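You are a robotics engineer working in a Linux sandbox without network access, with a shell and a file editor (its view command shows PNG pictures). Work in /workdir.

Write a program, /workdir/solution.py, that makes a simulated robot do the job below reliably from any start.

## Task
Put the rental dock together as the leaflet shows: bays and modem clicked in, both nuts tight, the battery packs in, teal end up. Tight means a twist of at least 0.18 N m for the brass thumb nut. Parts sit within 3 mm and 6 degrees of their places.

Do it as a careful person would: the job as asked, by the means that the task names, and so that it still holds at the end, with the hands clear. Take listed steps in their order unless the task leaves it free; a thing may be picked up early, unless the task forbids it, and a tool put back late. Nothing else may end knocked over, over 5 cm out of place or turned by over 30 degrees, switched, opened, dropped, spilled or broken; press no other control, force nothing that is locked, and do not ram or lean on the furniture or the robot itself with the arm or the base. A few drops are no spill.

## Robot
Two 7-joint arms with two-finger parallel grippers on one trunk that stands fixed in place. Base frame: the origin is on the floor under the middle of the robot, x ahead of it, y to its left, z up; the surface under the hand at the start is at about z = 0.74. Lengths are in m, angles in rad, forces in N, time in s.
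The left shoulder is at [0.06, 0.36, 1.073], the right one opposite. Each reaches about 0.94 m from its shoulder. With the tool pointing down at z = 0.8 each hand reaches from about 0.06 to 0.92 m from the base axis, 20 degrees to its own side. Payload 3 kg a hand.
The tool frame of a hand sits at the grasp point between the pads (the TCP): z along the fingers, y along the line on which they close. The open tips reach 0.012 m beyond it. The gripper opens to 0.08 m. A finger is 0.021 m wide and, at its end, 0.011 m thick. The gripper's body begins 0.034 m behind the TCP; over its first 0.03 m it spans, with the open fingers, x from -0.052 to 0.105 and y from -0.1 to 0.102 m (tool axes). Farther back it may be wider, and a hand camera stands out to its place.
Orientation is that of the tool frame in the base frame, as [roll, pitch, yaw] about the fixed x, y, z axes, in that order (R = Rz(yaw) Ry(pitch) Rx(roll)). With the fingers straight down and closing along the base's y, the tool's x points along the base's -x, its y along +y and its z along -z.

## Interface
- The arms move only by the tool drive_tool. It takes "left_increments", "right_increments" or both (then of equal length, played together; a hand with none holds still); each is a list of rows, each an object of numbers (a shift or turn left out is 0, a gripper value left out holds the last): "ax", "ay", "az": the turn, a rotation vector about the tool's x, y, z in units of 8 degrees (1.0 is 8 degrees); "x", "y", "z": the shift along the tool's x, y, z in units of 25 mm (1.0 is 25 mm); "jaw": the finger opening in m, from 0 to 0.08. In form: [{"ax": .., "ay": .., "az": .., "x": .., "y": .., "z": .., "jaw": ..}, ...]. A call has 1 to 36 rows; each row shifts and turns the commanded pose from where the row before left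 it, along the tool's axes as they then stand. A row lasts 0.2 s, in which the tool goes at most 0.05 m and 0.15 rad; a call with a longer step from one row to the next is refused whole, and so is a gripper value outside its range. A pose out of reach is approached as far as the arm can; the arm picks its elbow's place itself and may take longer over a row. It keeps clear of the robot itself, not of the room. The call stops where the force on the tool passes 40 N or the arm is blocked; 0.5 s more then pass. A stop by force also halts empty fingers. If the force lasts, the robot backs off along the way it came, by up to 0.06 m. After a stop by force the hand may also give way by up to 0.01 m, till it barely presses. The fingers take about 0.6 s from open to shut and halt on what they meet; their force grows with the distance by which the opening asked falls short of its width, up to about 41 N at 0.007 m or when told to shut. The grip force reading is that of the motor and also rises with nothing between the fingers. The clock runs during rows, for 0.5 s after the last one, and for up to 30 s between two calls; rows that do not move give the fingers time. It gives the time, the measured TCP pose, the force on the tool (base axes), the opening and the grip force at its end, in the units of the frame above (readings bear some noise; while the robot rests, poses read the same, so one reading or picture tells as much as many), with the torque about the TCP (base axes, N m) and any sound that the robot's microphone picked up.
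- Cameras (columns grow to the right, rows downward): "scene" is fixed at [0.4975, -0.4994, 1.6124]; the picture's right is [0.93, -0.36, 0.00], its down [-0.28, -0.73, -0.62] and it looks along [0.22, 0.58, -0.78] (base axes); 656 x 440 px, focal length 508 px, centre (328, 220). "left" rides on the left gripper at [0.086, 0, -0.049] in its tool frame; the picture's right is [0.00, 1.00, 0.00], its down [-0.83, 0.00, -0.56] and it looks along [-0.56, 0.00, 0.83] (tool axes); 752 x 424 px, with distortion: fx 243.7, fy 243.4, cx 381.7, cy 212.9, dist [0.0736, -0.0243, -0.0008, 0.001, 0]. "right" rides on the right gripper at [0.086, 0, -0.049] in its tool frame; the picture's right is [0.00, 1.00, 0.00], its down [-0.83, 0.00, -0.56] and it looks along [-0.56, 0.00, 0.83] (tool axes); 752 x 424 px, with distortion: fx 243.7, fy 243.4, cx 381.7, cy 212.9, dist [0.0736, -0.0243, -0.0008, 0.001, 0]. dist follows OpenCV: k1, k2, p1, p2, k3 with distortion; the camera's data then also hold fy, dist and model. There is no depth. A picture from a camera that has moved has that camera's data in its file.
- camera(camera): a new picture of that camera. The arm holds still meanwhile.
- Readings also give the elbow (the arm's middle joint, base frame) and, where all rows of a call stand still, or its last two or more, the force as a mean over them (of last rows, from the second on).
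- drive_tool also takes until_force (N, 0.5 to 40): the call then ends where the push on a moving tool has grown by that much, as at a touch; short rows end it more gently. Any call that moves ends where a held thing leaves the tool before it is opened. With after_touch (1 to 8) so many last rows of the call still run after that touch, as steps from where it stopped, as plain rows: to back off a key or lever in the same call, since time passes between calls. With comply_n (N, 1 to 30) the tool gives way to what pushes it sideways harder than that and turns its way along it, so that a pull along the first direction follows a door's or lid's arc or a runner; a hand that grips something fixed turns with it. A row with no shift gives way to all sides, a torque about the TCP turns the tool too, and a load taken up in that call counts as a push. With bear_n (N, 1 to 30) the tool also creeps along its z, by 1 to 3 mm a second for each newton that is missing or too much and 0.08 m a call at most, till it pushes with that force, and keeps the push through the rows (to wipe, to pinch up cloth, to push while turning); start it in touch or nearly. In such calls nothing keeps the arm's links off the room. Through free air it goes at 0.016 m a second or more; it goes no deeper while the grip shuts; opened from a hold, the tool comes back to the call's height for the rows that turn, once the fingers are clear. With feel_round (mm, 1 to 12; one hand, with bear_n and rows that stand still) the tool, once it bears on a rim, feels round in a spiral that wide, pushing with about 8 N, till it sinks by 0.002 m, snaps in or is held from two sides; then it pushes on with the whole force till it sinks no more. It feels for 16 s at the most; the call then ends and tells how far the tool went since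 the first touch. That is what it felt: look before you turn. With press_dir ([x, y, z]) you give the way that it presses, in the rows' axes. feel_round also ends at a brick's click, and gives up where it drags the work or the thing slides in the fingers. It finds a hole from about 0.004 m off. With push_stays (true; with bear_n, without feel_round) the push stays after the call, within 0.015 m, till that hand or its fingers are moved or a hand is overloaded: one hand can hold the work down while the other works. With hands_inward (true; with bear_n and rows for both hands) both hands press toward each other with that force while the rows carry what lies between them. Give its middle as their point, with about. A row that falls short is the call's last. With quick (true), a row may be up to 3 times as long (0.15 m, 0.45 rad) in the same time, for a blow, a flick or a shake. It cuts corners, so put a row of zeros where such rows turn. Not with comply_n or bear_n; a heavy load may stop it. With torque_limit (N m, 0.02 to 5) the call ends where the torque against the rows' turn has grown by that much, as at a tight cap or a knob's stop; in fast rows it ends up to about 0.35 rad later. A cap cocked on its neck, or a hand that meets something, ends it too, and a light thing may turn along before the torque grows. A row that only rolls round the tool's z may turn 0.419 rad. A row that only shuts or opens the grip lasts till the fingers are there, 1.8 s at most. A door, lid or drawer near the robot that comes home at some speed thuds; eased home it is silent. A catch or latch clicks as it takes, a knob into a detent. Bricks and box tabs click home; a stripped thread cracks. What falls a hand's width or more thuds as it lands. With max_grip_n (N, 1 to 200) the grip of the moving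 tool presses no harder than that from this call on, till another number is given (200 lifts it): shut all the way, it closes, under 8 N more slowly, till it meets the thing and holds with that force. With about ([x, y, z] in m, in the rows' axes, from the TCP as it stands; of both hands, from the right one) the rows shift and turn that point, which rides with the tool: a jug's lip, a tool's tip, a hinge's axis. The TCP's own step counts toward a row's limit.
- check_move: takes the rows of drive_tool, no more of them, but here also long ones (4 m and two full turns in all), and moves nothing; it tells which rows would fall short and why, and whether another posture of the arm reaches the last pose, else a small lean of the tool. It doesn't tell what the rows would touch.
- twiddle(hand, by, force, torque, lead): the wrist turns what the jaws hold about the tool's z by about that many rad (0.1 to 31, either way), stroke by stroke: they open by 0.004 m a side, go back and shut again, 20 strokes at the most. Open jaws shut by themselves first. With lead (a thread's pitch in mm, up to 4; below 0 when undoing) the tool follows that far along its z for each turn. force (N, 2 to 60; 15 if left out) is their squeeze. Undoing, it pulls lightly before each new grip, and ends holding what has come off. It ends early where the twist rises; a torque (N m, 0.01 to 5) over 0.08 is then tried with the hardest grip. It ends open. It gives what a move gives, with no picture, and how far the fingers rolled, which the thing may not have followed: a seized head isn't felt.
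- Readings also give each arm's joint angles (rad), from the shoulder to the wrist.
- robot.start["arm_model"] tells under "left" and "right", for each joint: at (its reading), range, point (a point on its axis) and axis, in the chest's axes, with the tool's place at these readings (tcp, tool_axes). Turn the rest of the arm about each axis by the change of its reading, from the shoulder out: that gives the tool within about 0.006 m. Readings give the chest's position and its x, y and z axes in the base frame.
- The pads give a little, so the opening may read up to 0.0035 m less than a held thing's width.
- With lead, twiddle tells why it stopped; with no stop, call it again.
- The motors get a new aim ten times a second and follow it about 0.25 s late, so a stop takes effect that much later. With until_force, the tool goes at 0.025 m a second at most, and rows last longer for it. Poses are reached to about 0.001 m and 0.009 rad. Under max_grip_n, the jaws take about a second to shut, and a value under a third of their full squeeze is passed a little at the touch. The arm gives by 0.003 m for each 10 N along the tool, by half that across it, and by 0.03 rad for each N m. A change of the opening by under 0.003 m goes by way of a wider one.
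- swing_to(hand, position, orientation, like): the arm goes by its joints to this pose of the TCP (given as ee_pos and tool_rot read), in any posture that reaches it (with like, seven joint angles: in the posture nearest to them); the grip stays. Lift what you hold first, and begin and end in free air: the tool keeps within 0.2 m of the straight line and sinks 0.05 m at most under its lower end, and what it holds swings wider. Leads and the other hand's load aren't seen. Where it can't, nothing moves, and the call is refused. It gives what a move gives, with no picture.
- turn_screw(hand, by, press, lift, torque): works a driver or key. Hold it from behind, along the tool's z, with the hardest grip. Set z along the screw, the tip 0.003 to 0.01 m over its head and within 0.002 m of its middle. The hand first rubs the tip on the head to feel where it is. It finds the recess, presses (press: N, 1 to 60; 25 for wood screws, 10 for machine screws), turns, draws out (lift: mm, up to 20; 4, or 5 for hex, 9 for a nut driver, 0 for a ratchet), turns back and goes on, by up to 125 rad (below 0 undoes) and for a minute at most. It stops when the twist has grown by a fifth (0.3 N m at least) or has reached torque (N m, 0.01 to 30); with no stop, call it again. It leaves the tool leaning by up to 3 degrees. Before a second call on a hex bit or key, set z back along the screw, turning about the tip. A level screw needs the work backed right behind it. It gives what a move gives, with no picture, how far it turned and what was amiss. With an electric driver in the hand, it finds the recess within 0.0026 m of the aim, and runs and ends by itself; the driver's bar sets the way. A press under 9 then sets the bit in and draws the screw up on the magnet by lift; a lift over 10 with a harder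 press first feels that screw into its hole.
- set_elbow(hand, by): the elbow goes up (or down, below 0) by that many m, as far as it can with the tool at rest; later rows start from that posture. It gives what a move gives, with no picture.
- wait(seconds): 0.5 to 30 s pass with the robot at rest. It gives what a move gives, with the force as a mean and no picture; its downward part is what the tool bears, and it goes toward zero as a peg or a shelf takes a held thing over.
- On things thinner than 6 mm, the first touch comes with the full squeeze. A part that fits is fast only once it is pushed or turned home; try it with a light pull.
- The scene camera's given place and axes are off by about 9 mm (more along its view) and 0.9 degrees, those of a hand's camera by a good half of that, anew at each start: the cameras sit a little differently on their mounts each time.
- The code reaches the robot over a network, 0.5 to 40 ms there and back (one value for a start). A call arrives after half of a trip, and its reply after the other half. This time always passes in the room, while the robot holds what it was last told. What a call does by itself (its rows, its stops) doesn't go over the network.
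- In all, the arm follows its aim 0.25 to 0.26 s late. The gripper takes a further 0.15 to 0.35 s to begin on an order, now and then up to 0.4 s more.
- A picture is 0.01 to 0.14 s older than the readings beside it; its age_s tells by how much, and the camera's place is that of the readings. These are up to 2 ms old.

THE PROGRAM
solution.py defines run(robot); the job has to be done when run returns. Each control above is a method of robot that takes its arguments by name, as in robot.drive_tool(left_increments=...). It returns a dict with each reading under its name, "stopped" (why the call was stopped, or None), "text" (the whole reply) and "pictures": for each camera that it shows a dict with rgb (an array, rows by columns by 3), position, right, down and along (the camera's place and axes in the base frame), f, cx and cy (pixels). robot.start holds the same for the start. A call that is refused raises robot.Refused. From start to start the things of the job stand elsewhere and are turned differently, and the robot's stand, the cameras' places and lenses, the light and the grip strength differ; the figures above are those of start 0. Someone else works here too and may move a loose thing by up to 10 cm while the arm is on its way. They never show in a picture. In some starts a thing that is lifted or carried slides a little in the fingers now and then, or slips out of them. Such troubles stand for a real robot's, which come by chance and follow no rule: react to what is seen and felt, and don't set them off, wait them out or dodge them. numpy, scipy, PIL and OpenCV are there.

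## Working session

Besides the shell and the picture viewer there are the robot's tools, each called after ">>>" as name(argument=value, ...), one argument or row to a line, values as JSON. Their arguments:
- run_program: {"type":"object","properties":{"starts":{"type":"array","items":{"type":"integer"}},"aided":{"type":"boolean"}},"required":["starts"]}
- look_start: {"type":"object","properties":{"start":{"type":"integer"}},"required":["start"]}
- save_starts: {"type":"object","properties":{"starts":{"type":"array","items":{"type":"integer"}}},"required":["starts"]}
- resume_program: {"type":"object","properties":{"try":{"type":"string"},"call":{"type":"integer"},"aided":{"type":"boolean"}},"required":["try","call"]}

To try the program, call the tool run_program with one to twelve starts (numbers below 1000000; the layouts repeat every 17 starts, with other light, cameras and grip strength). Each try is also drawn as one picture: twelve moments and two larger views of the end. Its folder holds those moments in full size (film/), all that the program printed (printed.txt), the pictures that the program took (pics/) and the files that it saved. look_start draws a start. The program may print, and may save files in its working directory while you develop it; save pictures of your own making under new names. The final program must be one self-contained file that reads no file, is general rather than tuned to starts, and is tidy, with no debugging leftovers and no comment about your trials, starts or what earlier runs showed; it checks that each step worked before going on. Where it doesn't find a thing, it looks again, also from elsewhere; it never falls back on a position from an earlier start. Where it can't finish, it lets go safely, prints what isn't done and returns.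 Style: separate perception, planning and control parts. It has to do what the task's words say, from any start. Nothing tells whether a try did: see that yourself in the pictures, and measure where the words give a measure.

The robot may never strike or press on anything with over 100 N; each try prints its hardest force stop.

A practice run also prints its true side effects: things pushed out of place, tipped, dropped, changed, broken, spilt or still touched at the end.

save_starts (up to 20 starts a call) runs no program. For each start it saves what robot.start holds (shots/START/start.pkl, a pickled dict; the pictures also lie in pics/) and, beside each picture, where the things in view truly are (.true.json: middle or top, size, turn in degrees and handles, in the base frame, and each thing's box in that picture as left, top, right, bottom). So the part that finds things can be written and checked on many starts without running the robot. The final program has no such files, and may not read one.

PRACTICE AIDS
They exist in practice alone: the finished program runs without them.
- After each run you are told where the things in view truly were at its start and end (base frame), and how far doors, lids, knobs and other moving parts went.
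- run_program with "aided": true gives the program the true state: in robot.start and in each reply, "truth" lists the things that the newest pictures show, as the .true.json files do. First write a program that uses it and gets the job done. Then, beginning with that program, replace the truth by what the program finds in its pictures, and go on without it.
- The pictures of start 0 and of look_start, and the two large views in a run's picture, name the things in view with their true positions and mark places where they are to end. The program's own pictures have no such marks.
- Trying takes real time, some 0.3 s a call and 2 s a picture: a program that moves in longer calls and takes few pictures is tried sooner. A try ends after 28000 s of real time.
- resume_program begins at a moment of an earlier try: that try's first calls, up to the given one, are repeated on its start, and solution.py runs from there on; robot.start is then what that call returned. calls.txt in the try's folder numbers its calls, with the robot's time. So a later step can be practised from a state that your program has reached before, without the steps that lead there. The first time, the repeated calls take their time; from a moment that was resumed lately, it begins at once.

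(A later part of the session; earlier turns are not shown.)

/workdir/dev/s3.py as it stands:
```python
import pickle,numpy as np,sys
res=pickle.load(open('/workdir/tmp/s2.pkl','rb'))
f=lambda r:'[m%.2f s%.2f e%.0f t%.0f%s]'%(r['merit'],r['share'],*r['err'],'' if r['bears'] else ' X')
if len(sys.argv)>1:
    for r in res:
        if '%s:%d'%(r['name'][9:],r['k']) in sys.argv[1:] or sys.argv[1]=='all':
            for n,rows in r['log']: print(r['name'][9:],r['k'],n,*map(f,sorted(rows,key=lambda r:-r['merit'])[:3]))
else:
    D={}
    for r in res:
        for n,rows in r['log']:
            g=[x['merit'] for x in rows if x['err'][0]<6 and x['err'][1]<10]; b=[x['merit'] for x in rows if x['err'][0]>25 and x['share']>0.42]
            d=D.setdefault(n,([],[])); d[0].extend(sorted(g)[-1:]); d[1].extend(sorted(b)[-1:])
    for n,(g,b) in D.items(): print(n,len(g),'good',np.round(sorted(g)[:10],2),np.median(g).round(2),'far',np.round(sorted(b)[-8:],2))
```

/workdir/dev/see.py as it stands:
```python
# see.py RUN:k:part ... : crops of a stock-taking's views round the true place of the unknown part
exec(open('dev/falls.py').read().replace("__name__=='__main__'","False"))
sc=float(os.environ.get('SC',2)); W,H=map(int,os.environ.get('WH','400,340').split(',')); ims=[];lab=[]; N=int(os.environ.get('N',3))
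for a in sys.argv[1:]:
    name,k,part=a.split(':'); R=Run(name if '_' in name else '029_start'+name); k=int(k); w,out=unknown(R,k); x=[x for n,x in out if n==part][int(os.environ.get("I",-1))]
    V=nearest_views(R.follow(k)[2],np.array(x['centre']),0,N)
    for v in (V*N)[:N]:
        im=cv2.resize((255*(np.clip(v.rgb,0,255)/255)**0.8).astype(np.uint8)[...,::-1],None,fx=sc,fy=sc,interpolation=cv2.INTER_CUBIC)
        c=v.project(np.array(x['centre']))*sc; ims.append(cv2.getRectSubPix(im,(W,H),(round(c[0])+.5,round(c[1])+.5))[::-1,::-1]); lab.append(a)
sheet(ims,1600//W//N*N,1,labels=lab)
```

>>> run_program(
  starts=[62,63,64,65,66,67],
  aided=true,
)

```text
start 62: the program ran to its end; ended at 1649 s after 1111 calls; force stops 0; side effects: none; picture: runs/030_start62/film.png
truly, at the start (base frame, m): dock cover middle [0.833, 0.007, 0.771], turned 81.0 degrees; rent sign middle [0.815, -0.3, 0.803], turned -90.0 degrees; slim battery pack middle [0.625, -0.22, 0.808], turned -90.0 degrees; slim battery pack middle [0.625, -0.275, 0.808], turned -90.0 degrees; slim battery pack middle [0.625, -0.33, 0.808], turned -90.0 degrees; charging bay middle [0.806, 0.227, 0.773], turned -170.0 degrees; charging bay middle [0.737, 0.278, 0.773], turned -65.0 degrees; charging bay middle [0.664, 0.202, 0.773], turned 106.0 degrees; modem plug middle [0.542, 0.226, 0.763], turned -100.0 degrees; brass thumb nut middle [0.53, 0.168, 0.756], turned 170.0 degrees; brass thumb nut middle [0.684, 0.351, 0.751], turned 15.0 degrees; rental dock case middle [0.65, -0.04, 0.783], turned -90.0 degrees; rental dock board middle [0.735, -0.04, 0.758], turned -90.0 degrees
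truly, at the end (base frame, m): dock cover middle [0.652, -0.04, 0.807], turned -90.0 degrees; rent sign middle [0.701, -0.04, 0.855], turned 91.0 degrees; slim battery pack middle [0.637, -0.04, 0.828], turned -91.0 degrees; slim battery pack middle [0.636, 0.006, 0.828], turned -90.0 degrees; slim battery pack middle [0.637, -0.085, 0.828], turned -90.0 degrees; charging bay middle [0.636, -0.04, 0.785], turned -90.0 degrees; charging bay middle [0.636, -0.085, 0.785], turned -90.0 degrees; charging bay middle [0.637, 0.005, 0.785], turned -90.0 degrees; brass thumb nut middle [0.637, 0.055, 0.815], turned 18.0 degrees; brass thumb nut middle [0.636, -0.135, 0.815], turned -65.0 degrees
bay 2: the bay slipped out of the fingers
bay 3: the bay slipped out of the fingers
modem: the modem slipped out of the fingers
modem: the modem slipped out of the fingers
modem: the fingers did not close well on the modem
modem: the fingers did not close well on the modem
cover: the cover slipped out of the fingers
nut 2: something has changed round the nut
sign: the sign slipped out of the fingers
pack 2: the pack slipped out of the fingers
pack 1: the pack slipped out of the fingers
pack 3: the pack slipped out of the fingers
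The dock is put together.

start 63: the program ran to its end; ended at 1702 s after 1303 calls; force stops 0; side effects: none; picture: runs/030_start63/film.png
truly, at the start (base frame, m): dock cover middle [0.876, -0.026, 0.771], turned 71.0 degrees; rent sign middle [0.865, -0.3, 0.803], turned -90.0 degrees; slim battery pack middle [0.675, -0.22, 0.808], turned -90.0 degrees; slim battery pack middle [0.675, -0.275, 0.808], turned -90.0 degrees; slim battery pack middle [0.675, -0.33, 0.808], turned -90.0 degrees; charging bay middle [0.669, 0.319, 0.773], turned 36.0 degrees; charging bay middle [0.587, 0.069, 0.773], turned -168.0 degrees; charging bay middle [0.833, 0.262, 0.773], turned -178.0 degrees; modem plug middle [0.587, -0.048, 0.763], turned 39.0 degrees; brass thumb nut middle [0.678, 0.219, 0.756], turned 69.0 degrees; brass thumb nut middle [0.585, 0.165, 0.756], turned -33.0 degrees; rental dock case middle [0.7, -0.04, 0.783], turned -90.0 degrees
truly, at the end (base frame, m): dock cover middle [0.876, -0.026, 0.771], turned 71.0 degrees; rent sign middle [0.865, -0.3, 0.803], turned -90.0 degrees; slim battery pack middle [0.675, -0.22, 0.808], turned -90.0 degrees; slim battery pack middle [0.675, -0.275, 0.808], turned -90.0 degrees; slim battery pack middle [0.675, -0.33, 0.808], turned -90.0 degrees; charging bay middle [0.685, -0.04, 0.785], turned 90.0 degrees; charging bay middle [0.191, 0.082, 0.058], turned -152.0 degrees; charging bay middle [0.685, 0.005, 0.786], turned -90.0 degrees; modem plug middle [0.587, -0.048, 0.763], turned 39.0 degrees; brass thumb nut middle [0.678, 0.219, 0.756], turned 69.0 degrees; brass thumb nut middle [0.585, 0.165, 0.756], turned -33.0 degrees
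bay 1: the bay slipped out of the fingers
bay 2: the bay slipped out of the fingers
bay 3: no hand can get at a bay
bay 3: no hand can get at a bay
bay 3: no hand can get at a bay
bay 3: no hand can get at a bay
bay 3: no hand can get at a bay
bay 3: no hand can get at a bay
bay 3: no hand can get at a bay
bay 3: no hand can get at a bay
bay 3: no hand can get at a bay
bay 3: no hand can get at a bay
bay 3: no hand can get at a bay
bay 3: no hand can get at a bay
Stopped: the bay 3 could not be fitted
Not done: bay 3, modem, cover, nut 1, nut 2, sign, pack 2, pack 1, pack 3

start 64: the program crashed; ended at 1086 s after 750 calls; force stops 0; side effects: none; picture: runs/030_start64/film.png
truly, at the start (base frame, m): dock cover middle [0.82, -0.04, 0.771], turned -90.0 degrees; rent sign middle [0.815, -0.3, 0.803], turned -90.0 degrees; slim battery pack middle [0.625, -0.22, 0.808], turned -90.0 degrees; slim battery pack middle [0.625, -0.275, 0.808], turned -90.0 degrees; slim battery pack middle [0.625, -0.33, 0.808], turned -90.0 degrees; charging bay middle [0.757, 0.317, 0.773], turned 42.0 degrees; charging bay middle [0.528, 0.246, 0.773], turned 9.0 degrees; charging bay middle [0.601, 0.292, 0.773], turned 144.0 degrees; modem plug middle [0.535, -0.004, 0.763], turned -83.0 degrees; brass thumb nut middle [0.634, 0.122, 0.756], turned -73.0 degrees; brass thumb nut middle [0.721, 0.223, 0.756], turned 134.0 degrees; rental dock case middle [0.65, -0.04, 0.783], turned -90.0 degrees; rental dock board middle [0.735, -0.04, 0.758], turned -90.0 degrees
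truly, at the end (base frame, m): dock cover middle [0.649, -0.04, 0.807], turned -90.0 degrees; rent sign middle [0.695, -0.039, 0.855], turned -89.0 degrees; slim battery pack middle [0.635, -0.04, 0.828], turned -90.0 degrees; slim battery pack middle [0.627, -0.281, 0.805], turned -90.0 degrees; slim battery pack middle [0.625, -0.334, 0.808], turned -90.0 degrees; charging bay middle [0.635, -0.085, 0.785], turned 90.0 degrees; charging bay middle [0.635, 0.005, 0.785], turned -90.0 degrees; charging bay middle [0.635, -0.04, 0.785], turned 90.0 degrees; modem plug middle [0.562, 0.003, 0.763], turned -53.0 degrees; brass thumb nut middle [0.635, -0.135, 0.815], turned -55.0 degrees; brass thumb nut middle [0.635, 0.055, 0.815], turned 172.0 degrees; rental dock case middle [0.65, -0.04, 0.783], turned -90.0 degrees; rental dock board middle [0.735, -0.04, 0.758], turned -90.0 degrees
bay 1: the bay slipped out of the fingers
bay 2: the bay slipped out of the fingers
modem: the modem slipped out of the fingers
modem: no hand can get at a modem
modem: no hand can get at a modem
modem: no hand can get at a modem
modem: no hand can get at a modem
modem: no hand can get at a modem
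modem: no hand can get at a modem
modem: no hand can get at a modem
modem: no hand can get at a modem
modem: no hand can get at a modem
modem: no hand can get at a modem
modem: no hand can get at a modem
cover: the cover slipped out of the fingers
nut 1: the nut slipped out of the fingers
nut 1: something has changed round the nut
nut 2: the nut slipped out of the fingers
sign: the sign slipped out of the fingers
pack 1: the pack slipped out of the fingers
Traceback (most recent call last):
  File "solution.py", line 2033, in run
    try: _run(_Robot(robot))
         ~~~~^^^^^^^^^^^^^^^
  File "solution.py", line 1934, in run
    stage()
    ~~~~~^^
  File "solution.py", line 1918, in work
    self.carry_out(step)
    ~~~~~~~~~~~~~~^^^^^^
  File "solution.py", line 2065, in _c
    try: _co(j,step)
         ~~~^^^^^^^^
  File "solution.py", line 1889, in carry_out
    self.hunt()
    ~~~~~~~~~^^
  File "solution.py", line 1973, in f
    c=before(self,*a,**k) if before else None
      ~~~~~~^^^^^^^^^^^^^
  File "solution.py", line 2015, in _hb
    if j.hunts>=_MOST: raise RuntimeError('too many hunts')
                       ^^^^^^^^^^^^^^^^^^^^^^^^^^^^^^^^^^^^
RuntimeError: too many hunts

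start 65: the program crashed; ended at 2083 s after 1423 calls; force stops 0; side effects: dock bank on the floor; picture: runs/030_start65/film.png
truly, at the start (base frame, m): dock cover middle [0.861, -0.029, 0.771], turned -85.0 degrees; rent sign middle [0.815, -0.3, 0.803], turned -90.0 degrees; slim battery pack middle [0.625, -0.22, 0.808], turned -90.0 degrees; slim battery pack middle [0.625, -0.275, 0.808], turned -90.0 degrees; slim battery pack middle [0.625, -0.33, 0.808], turned -90.0 degrees; charging bay middle [0.537, 0.14, 0.773], turned -174.0 degrees; charging bay middle [0.644, 0.19, 0.773], turned -132.0 degrees; charging bay middle [0.696, 0.303, 0.773], turned 135.0 degrees; modem plug middle [0.756, 0.237, 0.763], turned -90.0 degrees; brass thumb nut middle [0.533, 0.209, 0.756], turned 147.0 degrees; brass thumb nut middle [0.851, 0.234, 0.756], turned 54.0 degrees; rental dock case middle [0.65, -0.04, 0.783], turned -90.0 degrees; rental dock board middle [0.735, -0.04, 0.758], turned -90.0 degrees
truly, at the end (base frame, m): dock cover middle [0.648, -0.039, 0.807], turned -89.0 degrees; rent sign middle [0.698, -0.037, 0.855], turned 92.0 degrees; slim battery pack middle [0.634, -0.039, 0.828], turned -90.0 degrees; slim battery pack middle [0.633, 0.006, 0.828], turned -90.0 degrees; charging bay middle [0.633, 0.007, 0.785], turned -89.0 degrees; charging bay middle [0.633, -0.038, 0.785], turned -90.0 degrees; charging bay middle [0.634, -0.083, 0.785], turned 91.0 degrees; brass thumb nut middle [0.632, 0.057, 0.815], turned -53.0 degrees; brass thumb nut middle [0.634, -0.133, 0.815], turned -134.0 degrees; rental dock case middle [0.648, -0.038, 0.783], turned -89.0 degrees; rental dock board middle [0.735, -0.04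, 0.758], turned -90.0 degrees
bay 2: the bay slipped out of the fingers
bay 3: the bay slipped out of the fingers
modem: the modem slipped out of the fingers
cover: the cover slipped out of the fingers
nut 1: the fingers did not close well on the nut
nut 1: the nut slipped out of the fingers
nut 2: the nut slipped out of the fingers
sign: the sign slipped out of the fingers
sign: the fingers did not close well on the sign
sign: the fingers did not close well on the sign
sign: the fingers did not close well on the sign
pack 1: the pack slipped out of the fingers
pack 3: no hand can get at a pack
pack 3: no hand can get at a pack
pack 3: no hand can get at a pack
pack 3: no hand can get at a pack
pack 3: no hand can get at a pack
Traceback (most recent call last):
  File "solution.py", line 2033, in run
    try: _run(_Robot(robot))
         ~~~~^^^^^^^^^^^^^^^
  File "solution.py", line 1934, in run
    stage()
    ~~~~~^^
  File "solution.py", line 1918, in work
    self.carry_out(step)
    ~~~~~~~~~~~~~~^^^^^^
  File "solution.py", line 2065, in _c
    try: _co(j,step)
         ~~~^^^^^^^^
  File "solution.py", line 1889, in carry_out
    self.hunt()
    ~~~~~~~~~^^
  File "solution.py", line 1973, in f
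    c=before(self,*a,**k) if before else None
      ~~~~~~^^^^^^^^^^^^^
  File "solution.py", line 2015, in _hb
    if j.hunts>=_MOST: raise RuntimeError('too many hunts')
                       ^^^^^^^^^^^^^^^^^^^^^^^^^^^^^^^^^^^^
RuntimeError: too many hunts

start 66: the program ran to its end; ended at 1156 s after 795 calls; force stops 0; side effects: none; picture: runs/030_start66/film.png
truly, at the start (base frame, m): dock cover middle [0.847, -0.076, 0.771], turned 109.0 degrees; rent sign middle [0.815, -0.35, 0.803], turned -90.0 degrees; slim battery pack middle [0.625, -0.27, 0.808], turned -90.0 degrees; slim battery pack middle [0.625, -0.325, 0.808], turned -90.0 degrees; slim battery pack middle [0.625, -0.38, 0.808], turned -90.0 degrees; charging bay middle [0.772, 0.26, 0.773], turned -67.0 degrees; charging bay middle [0.676, 0.274, 0.773], turned -31.0 degrees; charging bay middle [0.772, 0.174, 0.773], turned -150.0 degrees; modem plug middle [0.577, 0.054, 0.763], turned 140.0 degrees; brass thumb nut middle [0.855, 0.101, 0.756], turned -83.0 degrees; brass thumb nut middle [0.534, 0.205, 0.756], turned -111.0 degrees; rental dock case middle [0.65, -0.09, 0.783], turned -90.0 degrees
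truly, at the end (base frame, m): dock cover middle [0.65, -0.089, 0.807], turned -88.0 degrees; rent sign middle [0.697, -0.088, 0.855], turned -87.0 degrees; slim battery pack middle [0.635, -0.089, 0.828], turned -89.0 degrees; slim battery pack middle [0.633, -0.044, 0.828], turned -87.0 degrees; slim battery pack middle [0.636, -0.134, 0.828], turned -88.0 degrees; charging bay middle [0.635, -0.089, 0.785], turned 91.0 degrees; charging bay middle [0.634, -0.044, 0.785], turned -88.0 degrees; charging bay middle [0.636, -0.134, 0.785], turned 92.0 degrees; brass thumb nut middle [0.632, 0.006, 0.815], turned 114.0 degrees; brass thumb nut middle [0.637, -0.184, 0.815], turned 127.0 degrees
bay 1: the bay slipped out of the fingers
cover: the cover slipped out of the fingers
nut 1: the nut slipped out of the fingers
sign: the sign slipped out of the fingers
pack 2: the pack slipped out of the fingers
pack 3: the pack slipped out of the fingers
The dock is put together.

start 67: the program crashed; ended at 1196 s after 799 calls; force stops 0; side effects: none; picture: runs/030_start67/film.png
truly, at the start (base frame, m): dock cover middle [0.839, -0.018, 0.771], turned 77.0 degrees; rent sign middle [0.815, -0.3, 0.803], turned -90.0 degrees; slim battery pack middle [0.625, -0.22, 0.808], turned -90.0 degrees; slim battery pack middle [0.625, -0.275, 0.808], turned -90.0 degrees; slim battery pack middle [0.625, -0.33, 0.808], turned -90.0 degrees; charging bay middle [0.629, 0.222, 0.773], turned -78.0 degrees; charging bay middle [0.848, 0.208, 0.773], turned 169.0 degrees; charging bay middle [0.542, 0.192, 0.773], turned -173.0 degrees; modem plug middle [0.552, -0.038, 0.763], turned -123.0 degrees; brass thumb nut middle [0.611, 0.311, 0.756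], turned -68.0 degrees; brass thumb nut middle [0.66, 0.296, 0.756], turned 17.0 degrees; rental dock case middle [0.65, -0.04, 0.783], turned -90.0 degrees; rental dock board middle [0.735, -0.04, 0.758], turned -90.0 degrees
truly, at the end (base frame, m): dock cover middle [0.649, -0.041, 0.807], turned -88.0 degrees; rent sign middle [0.697, -0.04, 0.855], turned 93.0 degrees; slim battery pack middle [0.634, -0.04, 0.828], turned -89.0 degrees; slim battery pack middle [0.625, -0.205, 0.797], turned -90.0 degrees; slim battery pack middle [0.625, -0.33, 0.808], turned -90.0 degrees; charging bay middle [0.634, -0.041, 0.785], turned -89.0 degrees; charging bay middle [0.635, -0.086, 0.785], turned 91.0 degrees; charging bay middle [0.633, 0.004, 0.785], turned 91.0 degrees; brass thumb nut middle [0.636, -0.135, 0.815], turned 157.0 degrees; brass thumb nut middle [0.632, 0.054, 0.815], turned -39.0 degrees; rental dock case middle [0.649, -0.04, 0.783], turned -89.0 degrees; rental dock board middle [0.735, -0.04, 0.758], turned -90.0 degrees
modem: the modem slipped out of the fingers
modem: no hand can get at a modem
modem: no hand can get at a modem
modem: no hand can get at a modem
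modem: no hand can get at a modem
modem: no hand can get at a modem
modem: no hand can get at a modem
modem: no hand can get at a modem
modem: no hand can get at a modem
modem: no hand can get at a modem
modem: no hand can get at a modem
modem: no hand can get at a modem
cover: the cover slipped out of the fingers
nut 2: the nut slipped out of the fingers
nut 2: no hand can get at a nut
nut 2: no hand can get at a nut
nut 2: the nut does not come up with the hand as it should
sign: the sign slipped out of the fingers
pack 2: the pack slipped out of the fingers
pack 1: the pack slipped out of the fingers
Traceback (most recent call last):
  File "solution.py", line 2033, in run
    try: _run(_Robot(robot))
         ~~~~^^^^^^^^^^^^^^^
  File "solution.py", line 1934, in run
    stage()
    ~~~~~^^
  File "solution.py", line 1918, in work
    self.carry_out(step)
    ~~~~~~~~~~~~~~^^^^^^
  File "solution.py", line 2065, in _c
    try: _co(j,step)
         ~~~^^^^^^^^
  File "solution.py", line 1889, in carry_out
    self.hunt()
    ~~~~~~~~~^^
  File "solution.py", line 1973, in f
    c=before(self,*a,**k) if before else None
      ~~~~~~^^^^^^^^^^^^^
  File "solution.py", line 2015, in _hb
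    if j.hunts>=_MOST: raise RuntimeError('too many hunts')
                       ^^^^^^^^^^^^^^^^^^^^^^^^^^^^^^^^^^^^
RuntimeError: too many hunts
```

```bash
cd /workdir && python dev/brief.py 030_start62 | head -90; echo; python dev/brief.py 030_start63 | head -40
```

```text
87 93 stock#1 15 views 149s missing ['nut']
120 157 stock#3 7 views 6s missing ['nut']
148 197 stock#5 13 views 9s missing ['nut']
223 308 stock#16 7 views 7s missing ['nut']
251 347 stock#18 13 views 8s missing ['nut']
284 391 stock#20 7 views 6s missing ['nut']
315 434 stock#22 13 views 7s missing ['nut']
331 469 TROUBLE in pick the bay slipped out of the fingers
347 490 nut (0.682 0.356 0.746) 0.49 err(-1.8 4.9 -5.3) y0 tilt144.2/54
407 577 INJECT drop at row 0 of 1 hover (0.634 -0.084 0.863)
409 579 TROUBLE in lower the bay slipped out of the fingers
427 602 bay (0.637 -0.082 0.793) 0.85 err(0.4 0.8 -0.7) y-1 tilt4.8/6
480 674 INJECT drop at row 21 of 24 travel (0.542 0.227 0.804)
482 681 TROUBLE in lower the modem slipped out of the fingers
501 706 modem (0.629 0.107 0.756) 0.70 err(0.7 0.6 0.6) y-50 tilt90.0/90
502 706 plan left modem RELAY to (0.666 0.221 0.756) t90 from (0.629 0.107 0.756) t90 w31 o39 lean 0.2/0.2 yaw -1.7/-1.6 cost 1.15 20s
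522 744 TROUBLE in lower the modem slipped out of the fingers
537 765 modem (0.646 0.190 0.756) 0.83 err(0.4 0.8 0.6) y62 tilt90.0/90
538 765 plan left modem RELAY to (0.590 0.141 0.749) t0 from (0.646 0.190 0.756) t90 w30 o38 lean 0.8/0.8 yaw -3.2/0.0 cost 0.50 20s
549 792 follow#61 modem ok 0.49/220 d (-0.0 -0.0 -0.0) (0.0 -0.0 -0.0) err(-5.6 56.5 0.6) y-88 tilt90.0/90
556 801 TROUBLE in take the fingers did not close well on the modem
572 825 modem (0.652 0.133 0.756) 0.71 err(0.4 0.5 0.6) y2 tilt90.0/90
573 825 plan left modem RELAY to (0.666 0.221 0.756) t90 from (0.652 0.133 0.756) t90 w31 o39 lean 0.0/0.0 yaw -1.6/-1.6 cost 1.00 21s
605 876 plan left modem RELAY to (0.590 0.141 0.749) t0 from (0.650 0.221 0.756) t90 w30 o38 lean 0.8/0.8 yaw -3.1/0.0 cost 0.50 13s
610 890 follow#70 nut ok 0.47/138 d (2.1 -3.3 7.4) (3.9 9.7 -0.0) err(0.3 1.6 2.1) y0 tilt144.3/54
623 906 TROUBLE in take the fingers did not close well on the modem
640 932 modem (0.650 0.221 0.756) 0.81 err(0.3 1.1 0.6) y80 tilt90.0/90
641 932 plan left modem RELAY to (0.661 0.232 0.756) t90 from (0.650 0.221 0.756) t90 w30 o38 lean 0.0/0.0 yaw -3.2/-2.4 cost 0.00 17s
647 950 follow#75 nut ok 0.47/132 d (-2.4 -3.5 5.5) (-2.7 4.1 0.0) err(-2.1 -2.0 7.6) y0 tilt139.9/54
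673 984 plan left modem RELAY to (0.570 0.281 0.749) t0 from (0.650 0.221 0.756) t90 w30 o38 lean 0.8/0.8 yaw -2.4/-0.0 cost 0.50 20s
755 1111 follow#96 cover held ok 0.69/331 d (0.1 1.0 -13.3) (-0.0 -0.6 0.0) err(0.7 0.3 0.1) y-0 tilt0.4/0
755 1111 INJECT drop at row 0 of 3 travel (0.835 0.008 0.800)
757 1115 TROUBLE in lower the cover slipped out of the fingers
812 1198 follow#108 nut ok 0.52/123 d (-0.1 -0.2 -0.0) (-0.0 0.0 -0.0) err(0.2 0.6 0.7) y0 tilt0.0/0
840 1236 plan left nut RELAY to (0.658 0.221 0.762) t90 from (0.682 0.349 0.759) t140 w26 o34 lean 0.5/0.4 yaw 0.5/0.0 cost 0.15 17s
845 1255 follow#117 nut LOST 0.40/106 d (0.0 0.0 0.0) (0.0 0.0 0.0) err(-2.1 -2.0 7.6) y0 tilt139.9/54
845 1255 TROUBLE in approach something has changed round the nut
861 1274 nut (0.685 0.352 0.752) 0.63 err(0.8 0.9 0.9) y0 tilt52.9/54
867 1287 follow#120 nut ok 0.47/111 d (-1.8 -1.3 1.4) (7.0 3.7 0.0) err(-1.0 -0.5 2.3) y0 tilt45.0/54
870 1292 follow#121 nut ok 0.46/222 d (0.8 0.2 -3.6) (-0.3 -0.2 0.0) err(-0.2 -0.3 -1.3) y0 tilt45.3/54
879 1303 follow#122 nut held ok 0.56/64 d (-0.4 0.5 6.6) (-0.1 -0.1 0.0) err(-0.7 -0.7 4.5) y0 tilt45.6/56
883 1310 follow#123 nut held ok 0.69/64 d (-0.1 0.2 -0.4) (0.0 0.0 -0.0) err(-3.1 3.0 2.6) y0 tilt0.1/10
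886 1313 follow#125 nut held ok 0.59/63 d (-0.1 -0.0 0.1) (-0.0 -0.0 -0.0) err(-3.1 2.5 2.6) y0 tilt0.1/10
892 1319 FEEL [-0.0023, 0.0018, -0.009]
897 1328 follow#128 nut held ok 0.94/127 d (0.6 -0.4 -1.8) (-2.5 -1.3 0.0) err(-1.8 2.6 2.1) y0 tilt1.1/0
918 1362 INJECT drop at row 0 of 1 hover (0.699 -0.039 0.901)
920 1364 TROUBLE in lower the sign slipped out of the fingers
933 1382 sign (0.704 -0.039 0.855) 0.93 err(0.8 0.6 0.1) y-0 tilt4.3/4
956 1421 follow#137 sign held ok 0.94/204 d (0.2 0.7 -5.6) (0.0 0.1 -0.0) err(-0.1 -0.1 -0.8) y-0 tilt0.2/0
989 1469 INJECT drop at row 0 of 1 hover (0.637 -0.040 0.898)
991 1471 TROUBLE in lower the pack slipped out of the fingers
1004 1488 pack (0.637 -0.040 0.827) 0.86 err(0.2 0.2 -1.3) y0 tilt0.1/0
1025 1519 INJECT drop at row 4 of 7 travel (0.626 -0.274 0.847)
1027 1523 TROUBLE in lower the pack slipped out of the fingers
1093 1617 follow#164 pack held ok 0.87/232 d (0.2 0.2 -7.2) (0.1 0.0 -0.0) err(0.5 0.5 -0.9) y-0 tilt0.2/0
1094 1620 INJECT drop at row 0 of 1 hover (0.637 -0.083 0.900)
1096 1623 TROUBLE in lower the pack slipped out of the fingers
1109 1639 pack (0.637 -0.085 0.827) 0.91 err(0.1 0.3 -1.4) y-0 tilt0.2/0
1111 1649 end real 2738

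108 145 INJECT drop at row 9 of 12 travel (0.587 0.069 0.813)
110 149 drive r (0.6472 0.0291 0.8893) F (0.1 0.2 0.1) T0.01 w 0.0 heard: thud
110 150 TROUBLE in lower the bay slipped out of the fingers
128 173 stock#6 3 views 2s missing ['bay']
160 206 stock#8 10 views 4s missing ['bay']
190 246 stock#10 16 views 5s missing ['bay']
260 345 stock#21 7 views 6s missing ['bay']
290 383 stock#23 13 views 4s missing ['bay']
325 426 stock#25 7 views 4s missing ['bay']
354 465 stock#27 13 views 8s missing ['bay']
372 496 INJECT drop at row 7 of 9 lift (0.669 0.319 0.774)
374 500 TROUBLE in pick the bay slipped out of the fingers
389 520 stock#31 3 views 5s missing ['bay']
420 555 stock#33 10 views 4s missing ['bay']
448 593 stock#35 16 views 5s missing ['bay']
516 690 stock#46 7 views 5s missing ['bay']
547 731 stock#48 13 views 7s missing ['bay']
581 772 follow#50 pack ok 0.78/123 d (1.2 4.0 -0.0) (0.0 0.0 1.3) err(1.6 3.9 -0.2) y1 tilt0.1/0
581 772 stock#51 7 views 2s missing ['bay']
610 808 stock#54 13 views 5s missing ['bay']
610 808 TROUBLE in choose no hand can get at a bay
642 850 stock#56 7 views 2s missing ['bay']
671 887 stock#58 13 views 4s missing ['bay']
671 887 TROUBLE in choose no hand can get at a bay
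706 929 stock#60 7 views 2s missing ['bay']
737 968 stock#62 13 views 6s missing ['bay']
737 968 TROUBLE in choose no hand can get at a bay
770 1011 stock#64 7 views 2s missing ['bay']
799 1047 stock#66 13 views 4s missing ['bay']
799 1047 TROUBLE in choose no hand can get at a bay
832 1086 stock#68 7 views 2s missing ['bay']
863 1125 stock#70 13 views 3s missing ['bay']
863 1125 TROUBLE in choose no hand can get at a bay
897 1166 stock#72 7 views 3s missing ['bay']
926 1203 stock#74 13 views 6s missing ['bay']
926 1203 TROUBLE in choose no hand can get at a bay
958 1246 stock#76 7 views 3s missing ['bay']
986 1282 stock#78 13 views 5s missing ['bay']
986 1282 TROUBLE in choose no hand can get at a bay
1017 1321 follow#80 pack ok 0.83/172 d (1.2 3.2 -0.0) (0.0 0.0 0.2) err(1.6 3.1 -0.1) y0 tilt0.1/0
```

```bash
cd /workdir && for s in 64 65 66 67; do echo "--- $s"; python dev/brief.py 030_start$s | awk '/no hand can get/{n++; if(n>2) next} {print}' | head -70; done
```

```text
--- 64
103 144 INJECT drop at row 5 of 8 lift (0.528 0.246 0.774)
105 148 TROUBLE in pick the bay slipped out of the fingers
180 252 INJECT drop at row 2 of 5 travel (0.602 0.292 0.814)
181 252 drive l (0.6034 0.2714 0.8913) F (1.0 0.0 0.3) T-0.01 w 0.0282 heard: thud
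182 255 TROUBLE in lower the bay slipped out of the fingers
284 404 INJECT drop at row 7 of 10 travel (0.536 -0.004 0.805)
286 408 TROUBLE in lower the modem slipped out of the fingers
301 428 modem (0.563 0.003 0.762) 0.80 err(1.0 -0.4 -1.2) y1 tilt5.7/0
301 428 TROUBLE in choose no hand can get at a modem
315 450 TROUBLE in choose no hand can get at a modem
358 516 modem (0.563 0.003 0.763) 0.82 err(0.6 0.0 -0.4) y-1 tilt2.4/0
437 635 GAVE UP modem
458 674 INJECT drop at row 0 of 1 hover (0.650 -0.040 0.856)
460 677 TROUBLE in lower the cover slipped out of the fingers
477 701 cover (0.650 -0.039 0.807) 0.63 err(0.4 0.6 -0.1) y0 tilt0.0/0
498 734 INJECT drop at row 7 of 10 travel (0.635 0.122 0.796)
500 739 TROUBLE in lower the nut slipped out of the fingers
527 777 follow#74 nut LOST 0.31/237 d (0.0 0.0 0.0) (0.0 0.0 0.0) err(-99.6 -1.9 0.6) y0 tilt0.0/0
527 777 TROUBLE in approach something has changed round the nut
601 876 INJECT drop at row 0 of 1 hover (0.636 -0.134 0.853)
603 879 TROUBLE in lower the nut slipped out of the fingers
621 903 nut (0.635 -0.135 0.816) 0.73 err(0.3 0.4 0.8) y0 tilt0.5/0
638 928 INJECT drop at row 6 of 9 lift (0.815 -0.300 0.803)
640 931 TROUBLE in pick the sign slipped out of the fingers
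748 1080 INJECT drop at row 7 of 10 travel (0.625 -0.276 0.848)
749 1080 drive r (0.6296 -0.1716 1.0251) F (0.7 0.1 1.0) T0.01 w 0.0676 heard: thud
750 1086 TROUBLE in lower the pack slipped out of the fingers
750 1086 Traceback (most recent call last):
File "solution.py", line 2033, in run
try: _run(_Robot(robot))
~~~~^^^^^^^^^^^^^^^
File "solution.py", line 1934, in run
stage()
~~~~~^^
File "solution.py", line 1918, in work
self.carry_out(step)
~~~~~~~~~~~~~~^^^^^^
File "solution.py", line 2065, in _c
try: _co(j,step)
~~~^^^^^^^^
File "solution.py", line 1889, in carry_out
self.hunt()
~~~~~~~~~^^
File "solution.py", line 1973, in f
c=before(self,*a,**k) if before else None
~~~~~~^^^^^^^^^^^^^
File "solution.py", line 2015, in _hb
if j.hunts>=_MOST: raise RuntimeError('too many hunts')
^^^^^^^^^^^^^^^^^^^^^^^^^^^^^^^^^^^^
RuntimeError: too many hunts

750 1086 end real 1778
--- 65
148 211 INJECT drop at row 0 of 1 hover (0.635 -0.041 0.820)
150 214 TROUBLE in lower the bay slipped out of the fingers
168 239 bay (0.636 -0.040 0.794) 0.84 err(-0.4 -0.4 0.4) y-0 tilt1.1/1
228 319 INJECT drop at row 11 of 14 travel (0.696 0.303 0.814)
230 324 TROUBLE in lower the bay slipped out of the fingers
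247 347 bay (0.658 0.045 0.813) 0.76 err(0.5 0.1 -0.4) y-30 tilt55.9/56
308 440 INJECT drop at row 8 of 11 travel (0.755 0.237 0.804)
310 445 TROUBLE in lower the modem slipped out of the fingers
325 466 modem (0.694 0.029 0.783) 0.87 err(0.9 -0.4 -0.7) y0 tilt7.5/6
370 533 plan right cover RELAY to (0.810 -0.041 0.758) t0 from (0.861 -0.030 0.771) t0 w19 o27 lean 0.5/0.5 yaw 3.2/3.1 cost 0.30 15s
387 559 INJECT drop at row 8 of 9 lift (0.861 -0.030 0.771)
389 563 TROUBLE in pick the cover slipped out of the fingers
406 587 plan right cover RELAY to (0.810 -0.041 0.758) t0 from (0.860 -0.031 0.771) t0 w19 o27 lean 0.5/0.5 yaw 3.2/3.1 cost 0.30 10s
475 682 FEEL [-0.0005, 0.0016, -0.0012]
496 728 TROUBLE in take the fingers did not close well on the nut
536 786 INJECT drop at row 0 of 1 hover (0.631 0.055 0.851)
538 788 TROUBLE in lower the nut slipped out of the fingers
553 805 nut (0.630 0.055 0.820) 0.78 err(0.0 -0.1 0.3) y0 tilt17.4/17
584 848 FEEL [-0.0017, 0.0, -0.0105]
606 877 INJECT drop at row 8 of 11 travel (0.850 0.232 0.798)
608 881 TROUBLE in lower the nut slipped out of the fingers
657 948 FEEL [-0.0014, -0.0023, -0.0007]
685 1005 INJECT drop at row 0 of 1 hover (0.693 -0.036 0.900)
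687 1007 TROUBLE in lower the sign slipped out of the fingers
702 1022 sign (0.675 -0.118 0.811) 0.99 err(-0.1 -0.9 0.2) y-24 tilt102.6/103
705 1033 plan left sign RELAY to (0.725 0.219 0.750) t90 from (0.675 -0.118 0.811) t103 w56 o64 lean 0.2/0.0 yaw -1.2/-3.1 cost 2.00 14s
760 1114 TROUBLE in take the fingers did not close well on the sign
777 1140 sign (0.669 0.219 0.750) 0.97 err(0.7 -0.9 1.2) y48 tilt90.0/90
798 1174 TROUBLE in take the fingers did not close well on the sign
815 1200 sign (0.668 0.219 0.750) 0.97 err(0.5 -0.9 1.2) y-68 tilt90.0/90
835 1231 TROUBLE in take the fingers did not close well on the sign
850 1255 sign (0.668 0.222 0.750) 0.94 err(-0.3 -0.9 1.2) y37 tilt90.0/90
851 1255 plan left sign RELAY to (0.730 0.184 0.750) t90 from (0.668 0.222 0.750) t90 w56 o64 lean 0.0/0.0 yaw 0.0/-1.6 cost 1.00 10s
911 1347 follow#135 sign held ok 0.93/81 d (0.4 -0.3 -3.0) (-0.0 -0.0 -0.0) err(-0.4 0.7 -2.6) y0 tilt0.4/1
984 1454 INJECT drop at row 12 of 15 travel (0.625 -0.275 0.847)
985 1454 drive r (0.6333 -0.0078 1.0266) F (0.5 -0.5 -0.2) T0.01 w 0.0675 heard: thud
986 1458 drive r (0.6333 -0.0074 1.0268) F (-0.4 -0.3 0.0) T-0.01 w 0.0 heard: thud
986 1459 TROUBLE in lower the pack slipped out of the fingers
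1000 1477 stock#154 3 views 5s missing ['pack']
1036 1522 stock#156 10 views 10s missing ['pack']
1065 1567 stock#158 16 views 11s missing ['pack']
1129 1660 stock#169 4 views 6s missing ['pack']
1156 1699 stock#171 10 views 10s missing ['pack']
1179 1731 stock#173 4 views 5s missing ['pack']
1207 1770 stock#175 10 views 17s missing ['pack']
1207 1770 TROUBLE in choose no hand can get at a pack
1235 1814 stock#177 5 views 8s missing ['pack']
1264 1857 stock#179 11 views 7s missing ['pack']
1264 1857 TROUBLE in choose no hand can get at a pack
1287 1886 stock#181 4 views 5s missing ['pack']
1317 1925 stock#183 10 views 14s missing ['pack']
1343 1968 stock#185 5 views 6s missing ['pack']
1371 2008 stock#187 11 views 12s missing ['pack']
1394 2043 stock#189 4 views 5s missing ['pack']
1423 2083 stock#191 10 views 18s missing ['pack']
1423 2083 Traceback (most recent call last):
File "solution.py", line 2033, in run
try: _run(_Robot(robot))
~~~~^^^^^^^^^^^^^^^
File "solution.py", line 1934, in run
stage()
~~~~~^^
File "solution.py", line 1918, in work
self.carry_out(step)
~~~~~~~~~~~~~~^^^^^^
File "solution.py", line 2065, in _c
try: _co(j,step)
~~~^^^^^^^^
File "solution.py", line 1889, in carry_out
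self.hunt()
--- 66
110 148 drive l (0.7453 0.1310 0.8907) F (-0.4 -0.8 -1.0) T-0.02 w 0.0001 row 9: the held thing left the tool
110 151 TROUBLE in lower the bay slipped out of the fingers
126 171 bay (0.790 0.194 0.760) 0.96 err(-1.4 0.1 0.5) y13 tilt90.0/90
202 284 plan left bay RELAY to (0.767 0.188 0.760) t90 from (0.790 0.194 0.760) t90 w70 o78 lean 0.0/0.0 yaw 0.4/-2.4 cost 0.50 16s
235 334 plan left bay RELAY to (0.569 0.230 0.749) t0 from (0.749 0.171 0.760) t90 w70 o78 lean 0.7/0.9 yaw -2.4/0.0 cost 0.50 18s
310 446 plan left modem RELAY to (0.569 0.090 0.749) t0 from (0.576 0.054 0.764) t0 w14 o22 lean 0.0/0.0 yaw -0.7/-1.6 cost 0.10 20s
404 575 INJECT drop at row 20 of 23 travel (0.846 -0.075 0.810)
406 583 TROUBLE in lower the cover slipped out of the fingers
421 604 cover (0.757 -0.061 0.794) 0.81 err(-0.7 0.2 0.1) y-1 tilt18.0/18
453 651 FEEL [0.0005, -0.0006, -0.0018]
477 698 INJECT drop at row 10 of 11 travel (0.532 0.205 0.798)
479 702 TROUBLE in lower the nut slipped out of the fingers
497 727 nut (0.569 0.092 0.757) 0.84 err(-0.4 0.0 0.9) y0 tilt180.0/180
531 771 FEEL [0.0004, -0.0001, -0.0096]
537 779 plan left nut RELAY to (0.643 0.165 0.762) t90 from (0.569 0.092 0.757) t180 w26 o34 lean 1.0/0.5 yaw 0.1/-2.4 cost 1.00 16s
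600 882 follow#97 case ok 0.46/282 d (-0.1 0.6 0.0) (0.0 -0.0 0.8) err(1.0 1.2 0.4) y1 tilt0.0/0
606 888 FEEL [-0.0031, 0.0004, -0.0115]
628 924 INJECT drop at row 8 of 9 lift (0.814 -0.350 0.804)
630 928 TROUBLE in pick the sign slipped out of the fingers
704 1025 INJECT drop at row 0 of 1 hover (0.634 -0.090 0.897)
706 1028 TROUBLE in lower the pack slipped out of the fingers
719 1041 pack (0.634 -0.088 0.827) 0.89 err(-0.6 0.6 -0.7) y0 tilt0.3/0
777 1126 INJECT drop at row 0 of 1 hover (0.635 -0.133 0.898)
779 1129 TROUBLE in lower the pack slipped out of the fingers
793 1145 pack (0.635 -0.133 0.827) 0.87 err(-0.8 0.5 -0.7) y-0 tilt0.1/0
795 1156 end real 2170
--- 67
210 293 INJECT drop at row 20 of 23 travel (0.553 -0.039 0.803)
212 299 TROUBLE in lower the modem slipped out of the fingers
227 320 modem (0.670 0.047 0.767) 0.71 err(0.2 0.1 0.5) y18 tilt90.0/90
227 320 TROUBLE in choose no hand can get at a modem
240 340 modem (0.670 0.047 0.767) 0.74 err(0.3 0.1 0.5) y-63 tilt90.0/90
240 340 TROUBLE in choose no hand can get at a modem
255 361 modem (0.670 0.047 0.767) 0.73 err(0.4 0.1 0.5) y-72 tilt90.0/90
270 384 modem (0.670 0.047 0.767) 0.73 err(0.2 0.2 0.5) y12 tilt90.0/90
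284 404 modem (0.670 0.047 0.767) 0.78 err(0.3 0.1 0.5) y-32 tilt90.0/90
298 425 modem (0.670 0.047 0.767) 0.74 err(0.4 -0.0 0.5) y-56 tilt90.0/90
311 447 modem (0.670 0.047 0.767) 0.74 err(0.2 0.2 0.5) y17 tilt90.0/90
325 467 modem (0.670 0.047 0.767) 0.71 err(0.4 0.1 0.5) y-59 tilt90.0/90
338 488 modem (0.670 0.047 0.767) 0.68 err(0.4 0.1 0.5) y-12 tilt90.0/90
352 509 modem (0.670 0.047 0.767) 0.72 err(0.3 0.0 0.5) y-6 tilt90.0/90
365 530 modem (0.670 0.047 0.767) 0.69 err(0.2 -0.0 0.5) y-70 tilt90.0/90
365 530 GAVE UP modem
382 556 INJECT drop at row 20 of 23 travel (0.838 -0.018 0.811)
384 562 TROUBLE in lower the cover slipped out of the fingers
400 583 follow#57 case ok 0.46/3988 d (0.2 0.1 0.0) (0.0 -0.0 0.0) err(1.2 -0.2 0.2) y-0 tilt0.0/0
400 583 cover (0.730 0.015 0.805) 0.78 err(1.1 -0.8 0.4) y-2 tilt17.7/18
400 583 modem (0.670 0.047 0.767) 0.77 err(0.1 0.0 0.5) y1 tilt90.0/90
466 680 FEEL [-0.0042, -0.0014, -0.0007]
487 723 INJECT drop at row 16 of 17 travel (0.612 0.310 0.797)
489 729 TROUBLE in lower the nut slipped out of the fingers
506 751 nut (0.633 -0.106 0.813) 0.69 err(0.9 -0.1 -0.9) y0 tilt148.9/145
519 779 nut (0.633 -0.106 0.813) 0.72 err(0.8 -0.2 -0.6) y0 tilt151.9/145
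532 809 nut (0.633 -0.106 0.814) 0.75 err(1.0 -0.2 -0.5) y0 tilt149.3/145
533 809 plan right nut RELAY to (0.623 0.220 0.762) t90 from (0.633 -0.106 0.814) t149 w26 o34 lean 0.6/0.5 yaw 1.9/0.0 cost 1.00 19s
538 825 follow#86 nut ok 0.79/109 d (-0.6 -0.9 4.2) (-1.3 -2.6 -0.0) err(0.4 -1.1 3.7) y0 tilt152.1/145
542 830 follow#87 nut ok 0.84/209 d (0.1 0.3 -1.0) (0.7 0.1 -0.0) err(0.5 -0.9 2.7) y0 tilt151.8/145
550 841 follow#88 nut held ok 0.65/57 d (1.6 0.3 -5.6) (-0.0 -0.0 -0.0) err(0.3 0.8 -2.0) y0 tilt151.8/149
557 853 follow#90 nut held ok 1.00/39 d (-0.2 0.4 -0.3) (-0.2 -0.2 0.0) err(2.6 0.1 0.1) y0 tilt90.4/87
583 898 follow#93 nut held ok 0.63/92 d (-0.4 0.3 0.9) (-0.3 -0.2 -0.0) err(-0.0 0.1 3.4) y0 tilt87.5/90
595 912 FEEL [-0.0034, 0.0027, -0.011]
618 946 TROUBLE in pick the nut does not come up with the hand as it should
636 970 nut (0.638 -0.135 0.815) 0.67 err(0.9 0.5 0.5) y0 tilt4.6/0
653 996 INJECT drop at row 0 of 1 hover (0.696 -0.042 0.902)
655 999 TROUBLE in lower the sign slipped out of the fingers
668 1017 sign (0.701 -0.041 0.855) 0.94 err(0.8 -0.1 0.2) y0 tilt3.8/4
765 1151 INJECT drop at row 0 of 1 hover (0.635 -0.040 0.898)
767 1154 TROUBLE in lower the pack slipped out of the fingers
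780 1167 pack (0.636 -0.041 0.827) 0.90 err(1.6 -0.0 -0.9) y0 tilt0.2/0
797 1192 INJECT drop at row 6 of 9 travel (0.626 -0.275 0.846)
798 1192 drive r (0.6281 -0.1957 1.0230) F (1.3 -1.0 1.3) T0.03 w 0.0676 heard: thud
799 1196 TROUBLE in lower the pack slipped out of the fingers
799 1196 Traceback (most recent call last):
File "solution.py", line 2033, in run
try: _run(_Robot(robot))
~~~~^^^^^^^^^^^^^^^
File "solution.py", line 1934, in run
stage()
~~~~~^^
File "solution.py", line 1918, in work
self.carry_out(step)
~~~~~~~~~~~~~~^^^^^^
File "solution.py", line 2065, in _c
try: _co(j,step)
~~~^^^^^^^^
File "solution.py", line 1889, in carry_out
self.hunt()
~~~~~~~~~^^
File "solution.py", line 1973, in f
c=before(self,*a,**k) if before else None
~~~~~~^^^^^^^^^^^^^
File "solution.py", line 2015, in _hb
if j.hunts>=_MOST: raise RuntimeError('too many hunts')
^^^^^^^^^^^^^^^^^^^^^^^^^^^^^^^^^^^^
RuntimeError: too many hunts

799 1196 end real 2084
```

```bash
cd /workdir && for f in runs/*/dev.txt; do awk -v f=$f '/ plan /{p=$0} / took /{t=$2} /INJECT/{inj=$1} /held thing left/{split(f,a,"/"); print a[2], $2-t, $0; }' $f; done | sed 's/  */ /g; s/F ([^)]*) T[-0-9.]* //' | cut -c1-150; for f in runs/*/dev.txt; do awk -v f=$f '/ took /{t=$2} /INJECT/{inj=$1} /held thing left/{inj=$1} /slipped out/{if($1-inj>3){split(f,a,"/"); print a[2], $2-t, $0}}' $f; done | sed 's/  */ /g' | cut -c1-150
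```

```text
022_start9 106 843 984 drive l {} (0.6108 0.1834 0.8333) w 0.0 row 22 (left hand): the held thing left the tool
023_start3 3 102 139 drive r (0.6269 0.0047 0.8679) w 0.0 row 16: the held thing left the tool
026_start34 3 176 236 drive l (0.7666 0.2854 0.8794) w 0.0 row 8: the held thing left the tool
026_start34 4 347 461 drive l (0.7324 0.3478 0.8401) w 0.0 row 10: the held thing left the tool
026_start36 0 107 145 drive l (0.6522 0.2599 0.8380) w 0.0001 row 5: the held thing left the tool
026_start39 0 144 196 drive l (0.6354 0.3284 0.8389) w 0.0 row 5: the held thing left the tool
026_start43 3 234 323 drive l (0.6355 0.1623 0.8480) w 0.0 row 17: the held thing left the tool
026_start43 3 431 716 drive l (0.6532 0.0075 0.8475) w 0.0 row 13: the held thing left the tool
026_start48 4 257 356 drive r (0.8090 -0.0615 0.8062) w 0.0 row 10: the held thing left the tool
029_start57 0 101 137 drive r until=7 (0.6460 0.1257 0.8337) w 0.0002 row 8: the held thing left the tool
029_start57 5 618 891 drive l (0.6958 -0.0484 0.8546) w 0.0 row 20: the held thing left the tool
029_start57 3 1406 2223 drive r (0.6368 -0.0118 1.0240) w 0.0 row 14: the held thing left the tool heard: thud
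029_start58 0 139 184 drive l until=7 (0.7731 0.3632 0.8418) w 0.0 row 8: the held thing left the tool
029_start58 0 761 1149 drive l until=7 (0.6260 -0.1754 0.9028) w 0.0002 row 9: the held thing left the tool
029_start60 0 1181 1677 drive l until=7 (0.7966 0.1011 0.8037) w 0.0 row 8: the held thing left the tool
030_start66 3 110 148 drive l (0.7453 0.1310 0.8907) w 0.0001 row 9: the held thing left the tool
022_start9 1 534 654 TROUBLE in pick the bay slipped out of the fingers
026_start34 2 403 535 TROUBLE in pick the nut slipped out of the fingers
026_start39 6 287 385 TROUBLE in set_down the cover slipped out of the fingers
026_start49 1 102 143 TROUBLE in pick the bay slipped out of the fingers
026_start49 2 171 239 TROUBLE in pick the bay slipped out of the fingers
030_start62 2 331 469 TROUBLE in pick the bay slipped out of the fingers
030_start62 5 522 744 TROUBLE in lower the modem slipped out of the fingers
```

```bash
cd /workdir && export OMP_NUM_THREADS=1 OPENBLAS_NUM_THREADS=1 && python dev/s2.py 030_start62:1 030_start62:3 030_start62:5 030_start62:18 && python dev/s3.py all | grep nut | tail -12; SC=4 WH=400,340 N=4 python dev/see.py 030_start62:1:nut 030_start62:5:nut 030_start62:18:nut
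```

```text
4
62 1 15v 50s  ['cover e1 t0 s0.86', 'bay e1 t0 s0.86', 'bay e1 t0 s0.88', 'bay e1 t0 s0.87', 'modem e1 t0 s0.82', 'nut e1 t0 s0.84'] left [('nut', 54, 6)]
62 3 7v 6s  [] left [('nut', 54, 4)]
62 5 13v 7s  [] left [('nut', 54, 6)]
62 18 13v 7s  [] left [('nut', 54, 6)]
mean time 17.492866814136505
62 1 nut [m1.07 s0.83 e1 t0] [m1.00 s0.82 e1 t1] [m0.88 s0.68 e6 t179 X]
62 1 nut [m1.08 s0.83 e1 t0] [m1.07 s0.83 e1 t0] [m1.03 s0.83 e1 t1]
62 1 nut [m0.22 s0.43 e4 t54] [m0.22 s0.44 e4 t54] [m0.22 s0.44 e4 t54]
62 3 nut [m0.17 s0.51 e2 t37] [m0.13 s0.42 e4 t54] [m0.12 s0.45 e2 t2]
62 5 nut [m0.17 s0.50 e2 t2] [m0.16 s0.45 e4 t54] [m0.16 s0.44 e4 t54]
62 18 nut [m0.20 s0.40 e6 t126] [m0.19 s0.40 e6 t126] [m0.18 s0.40 e6 t126]
```

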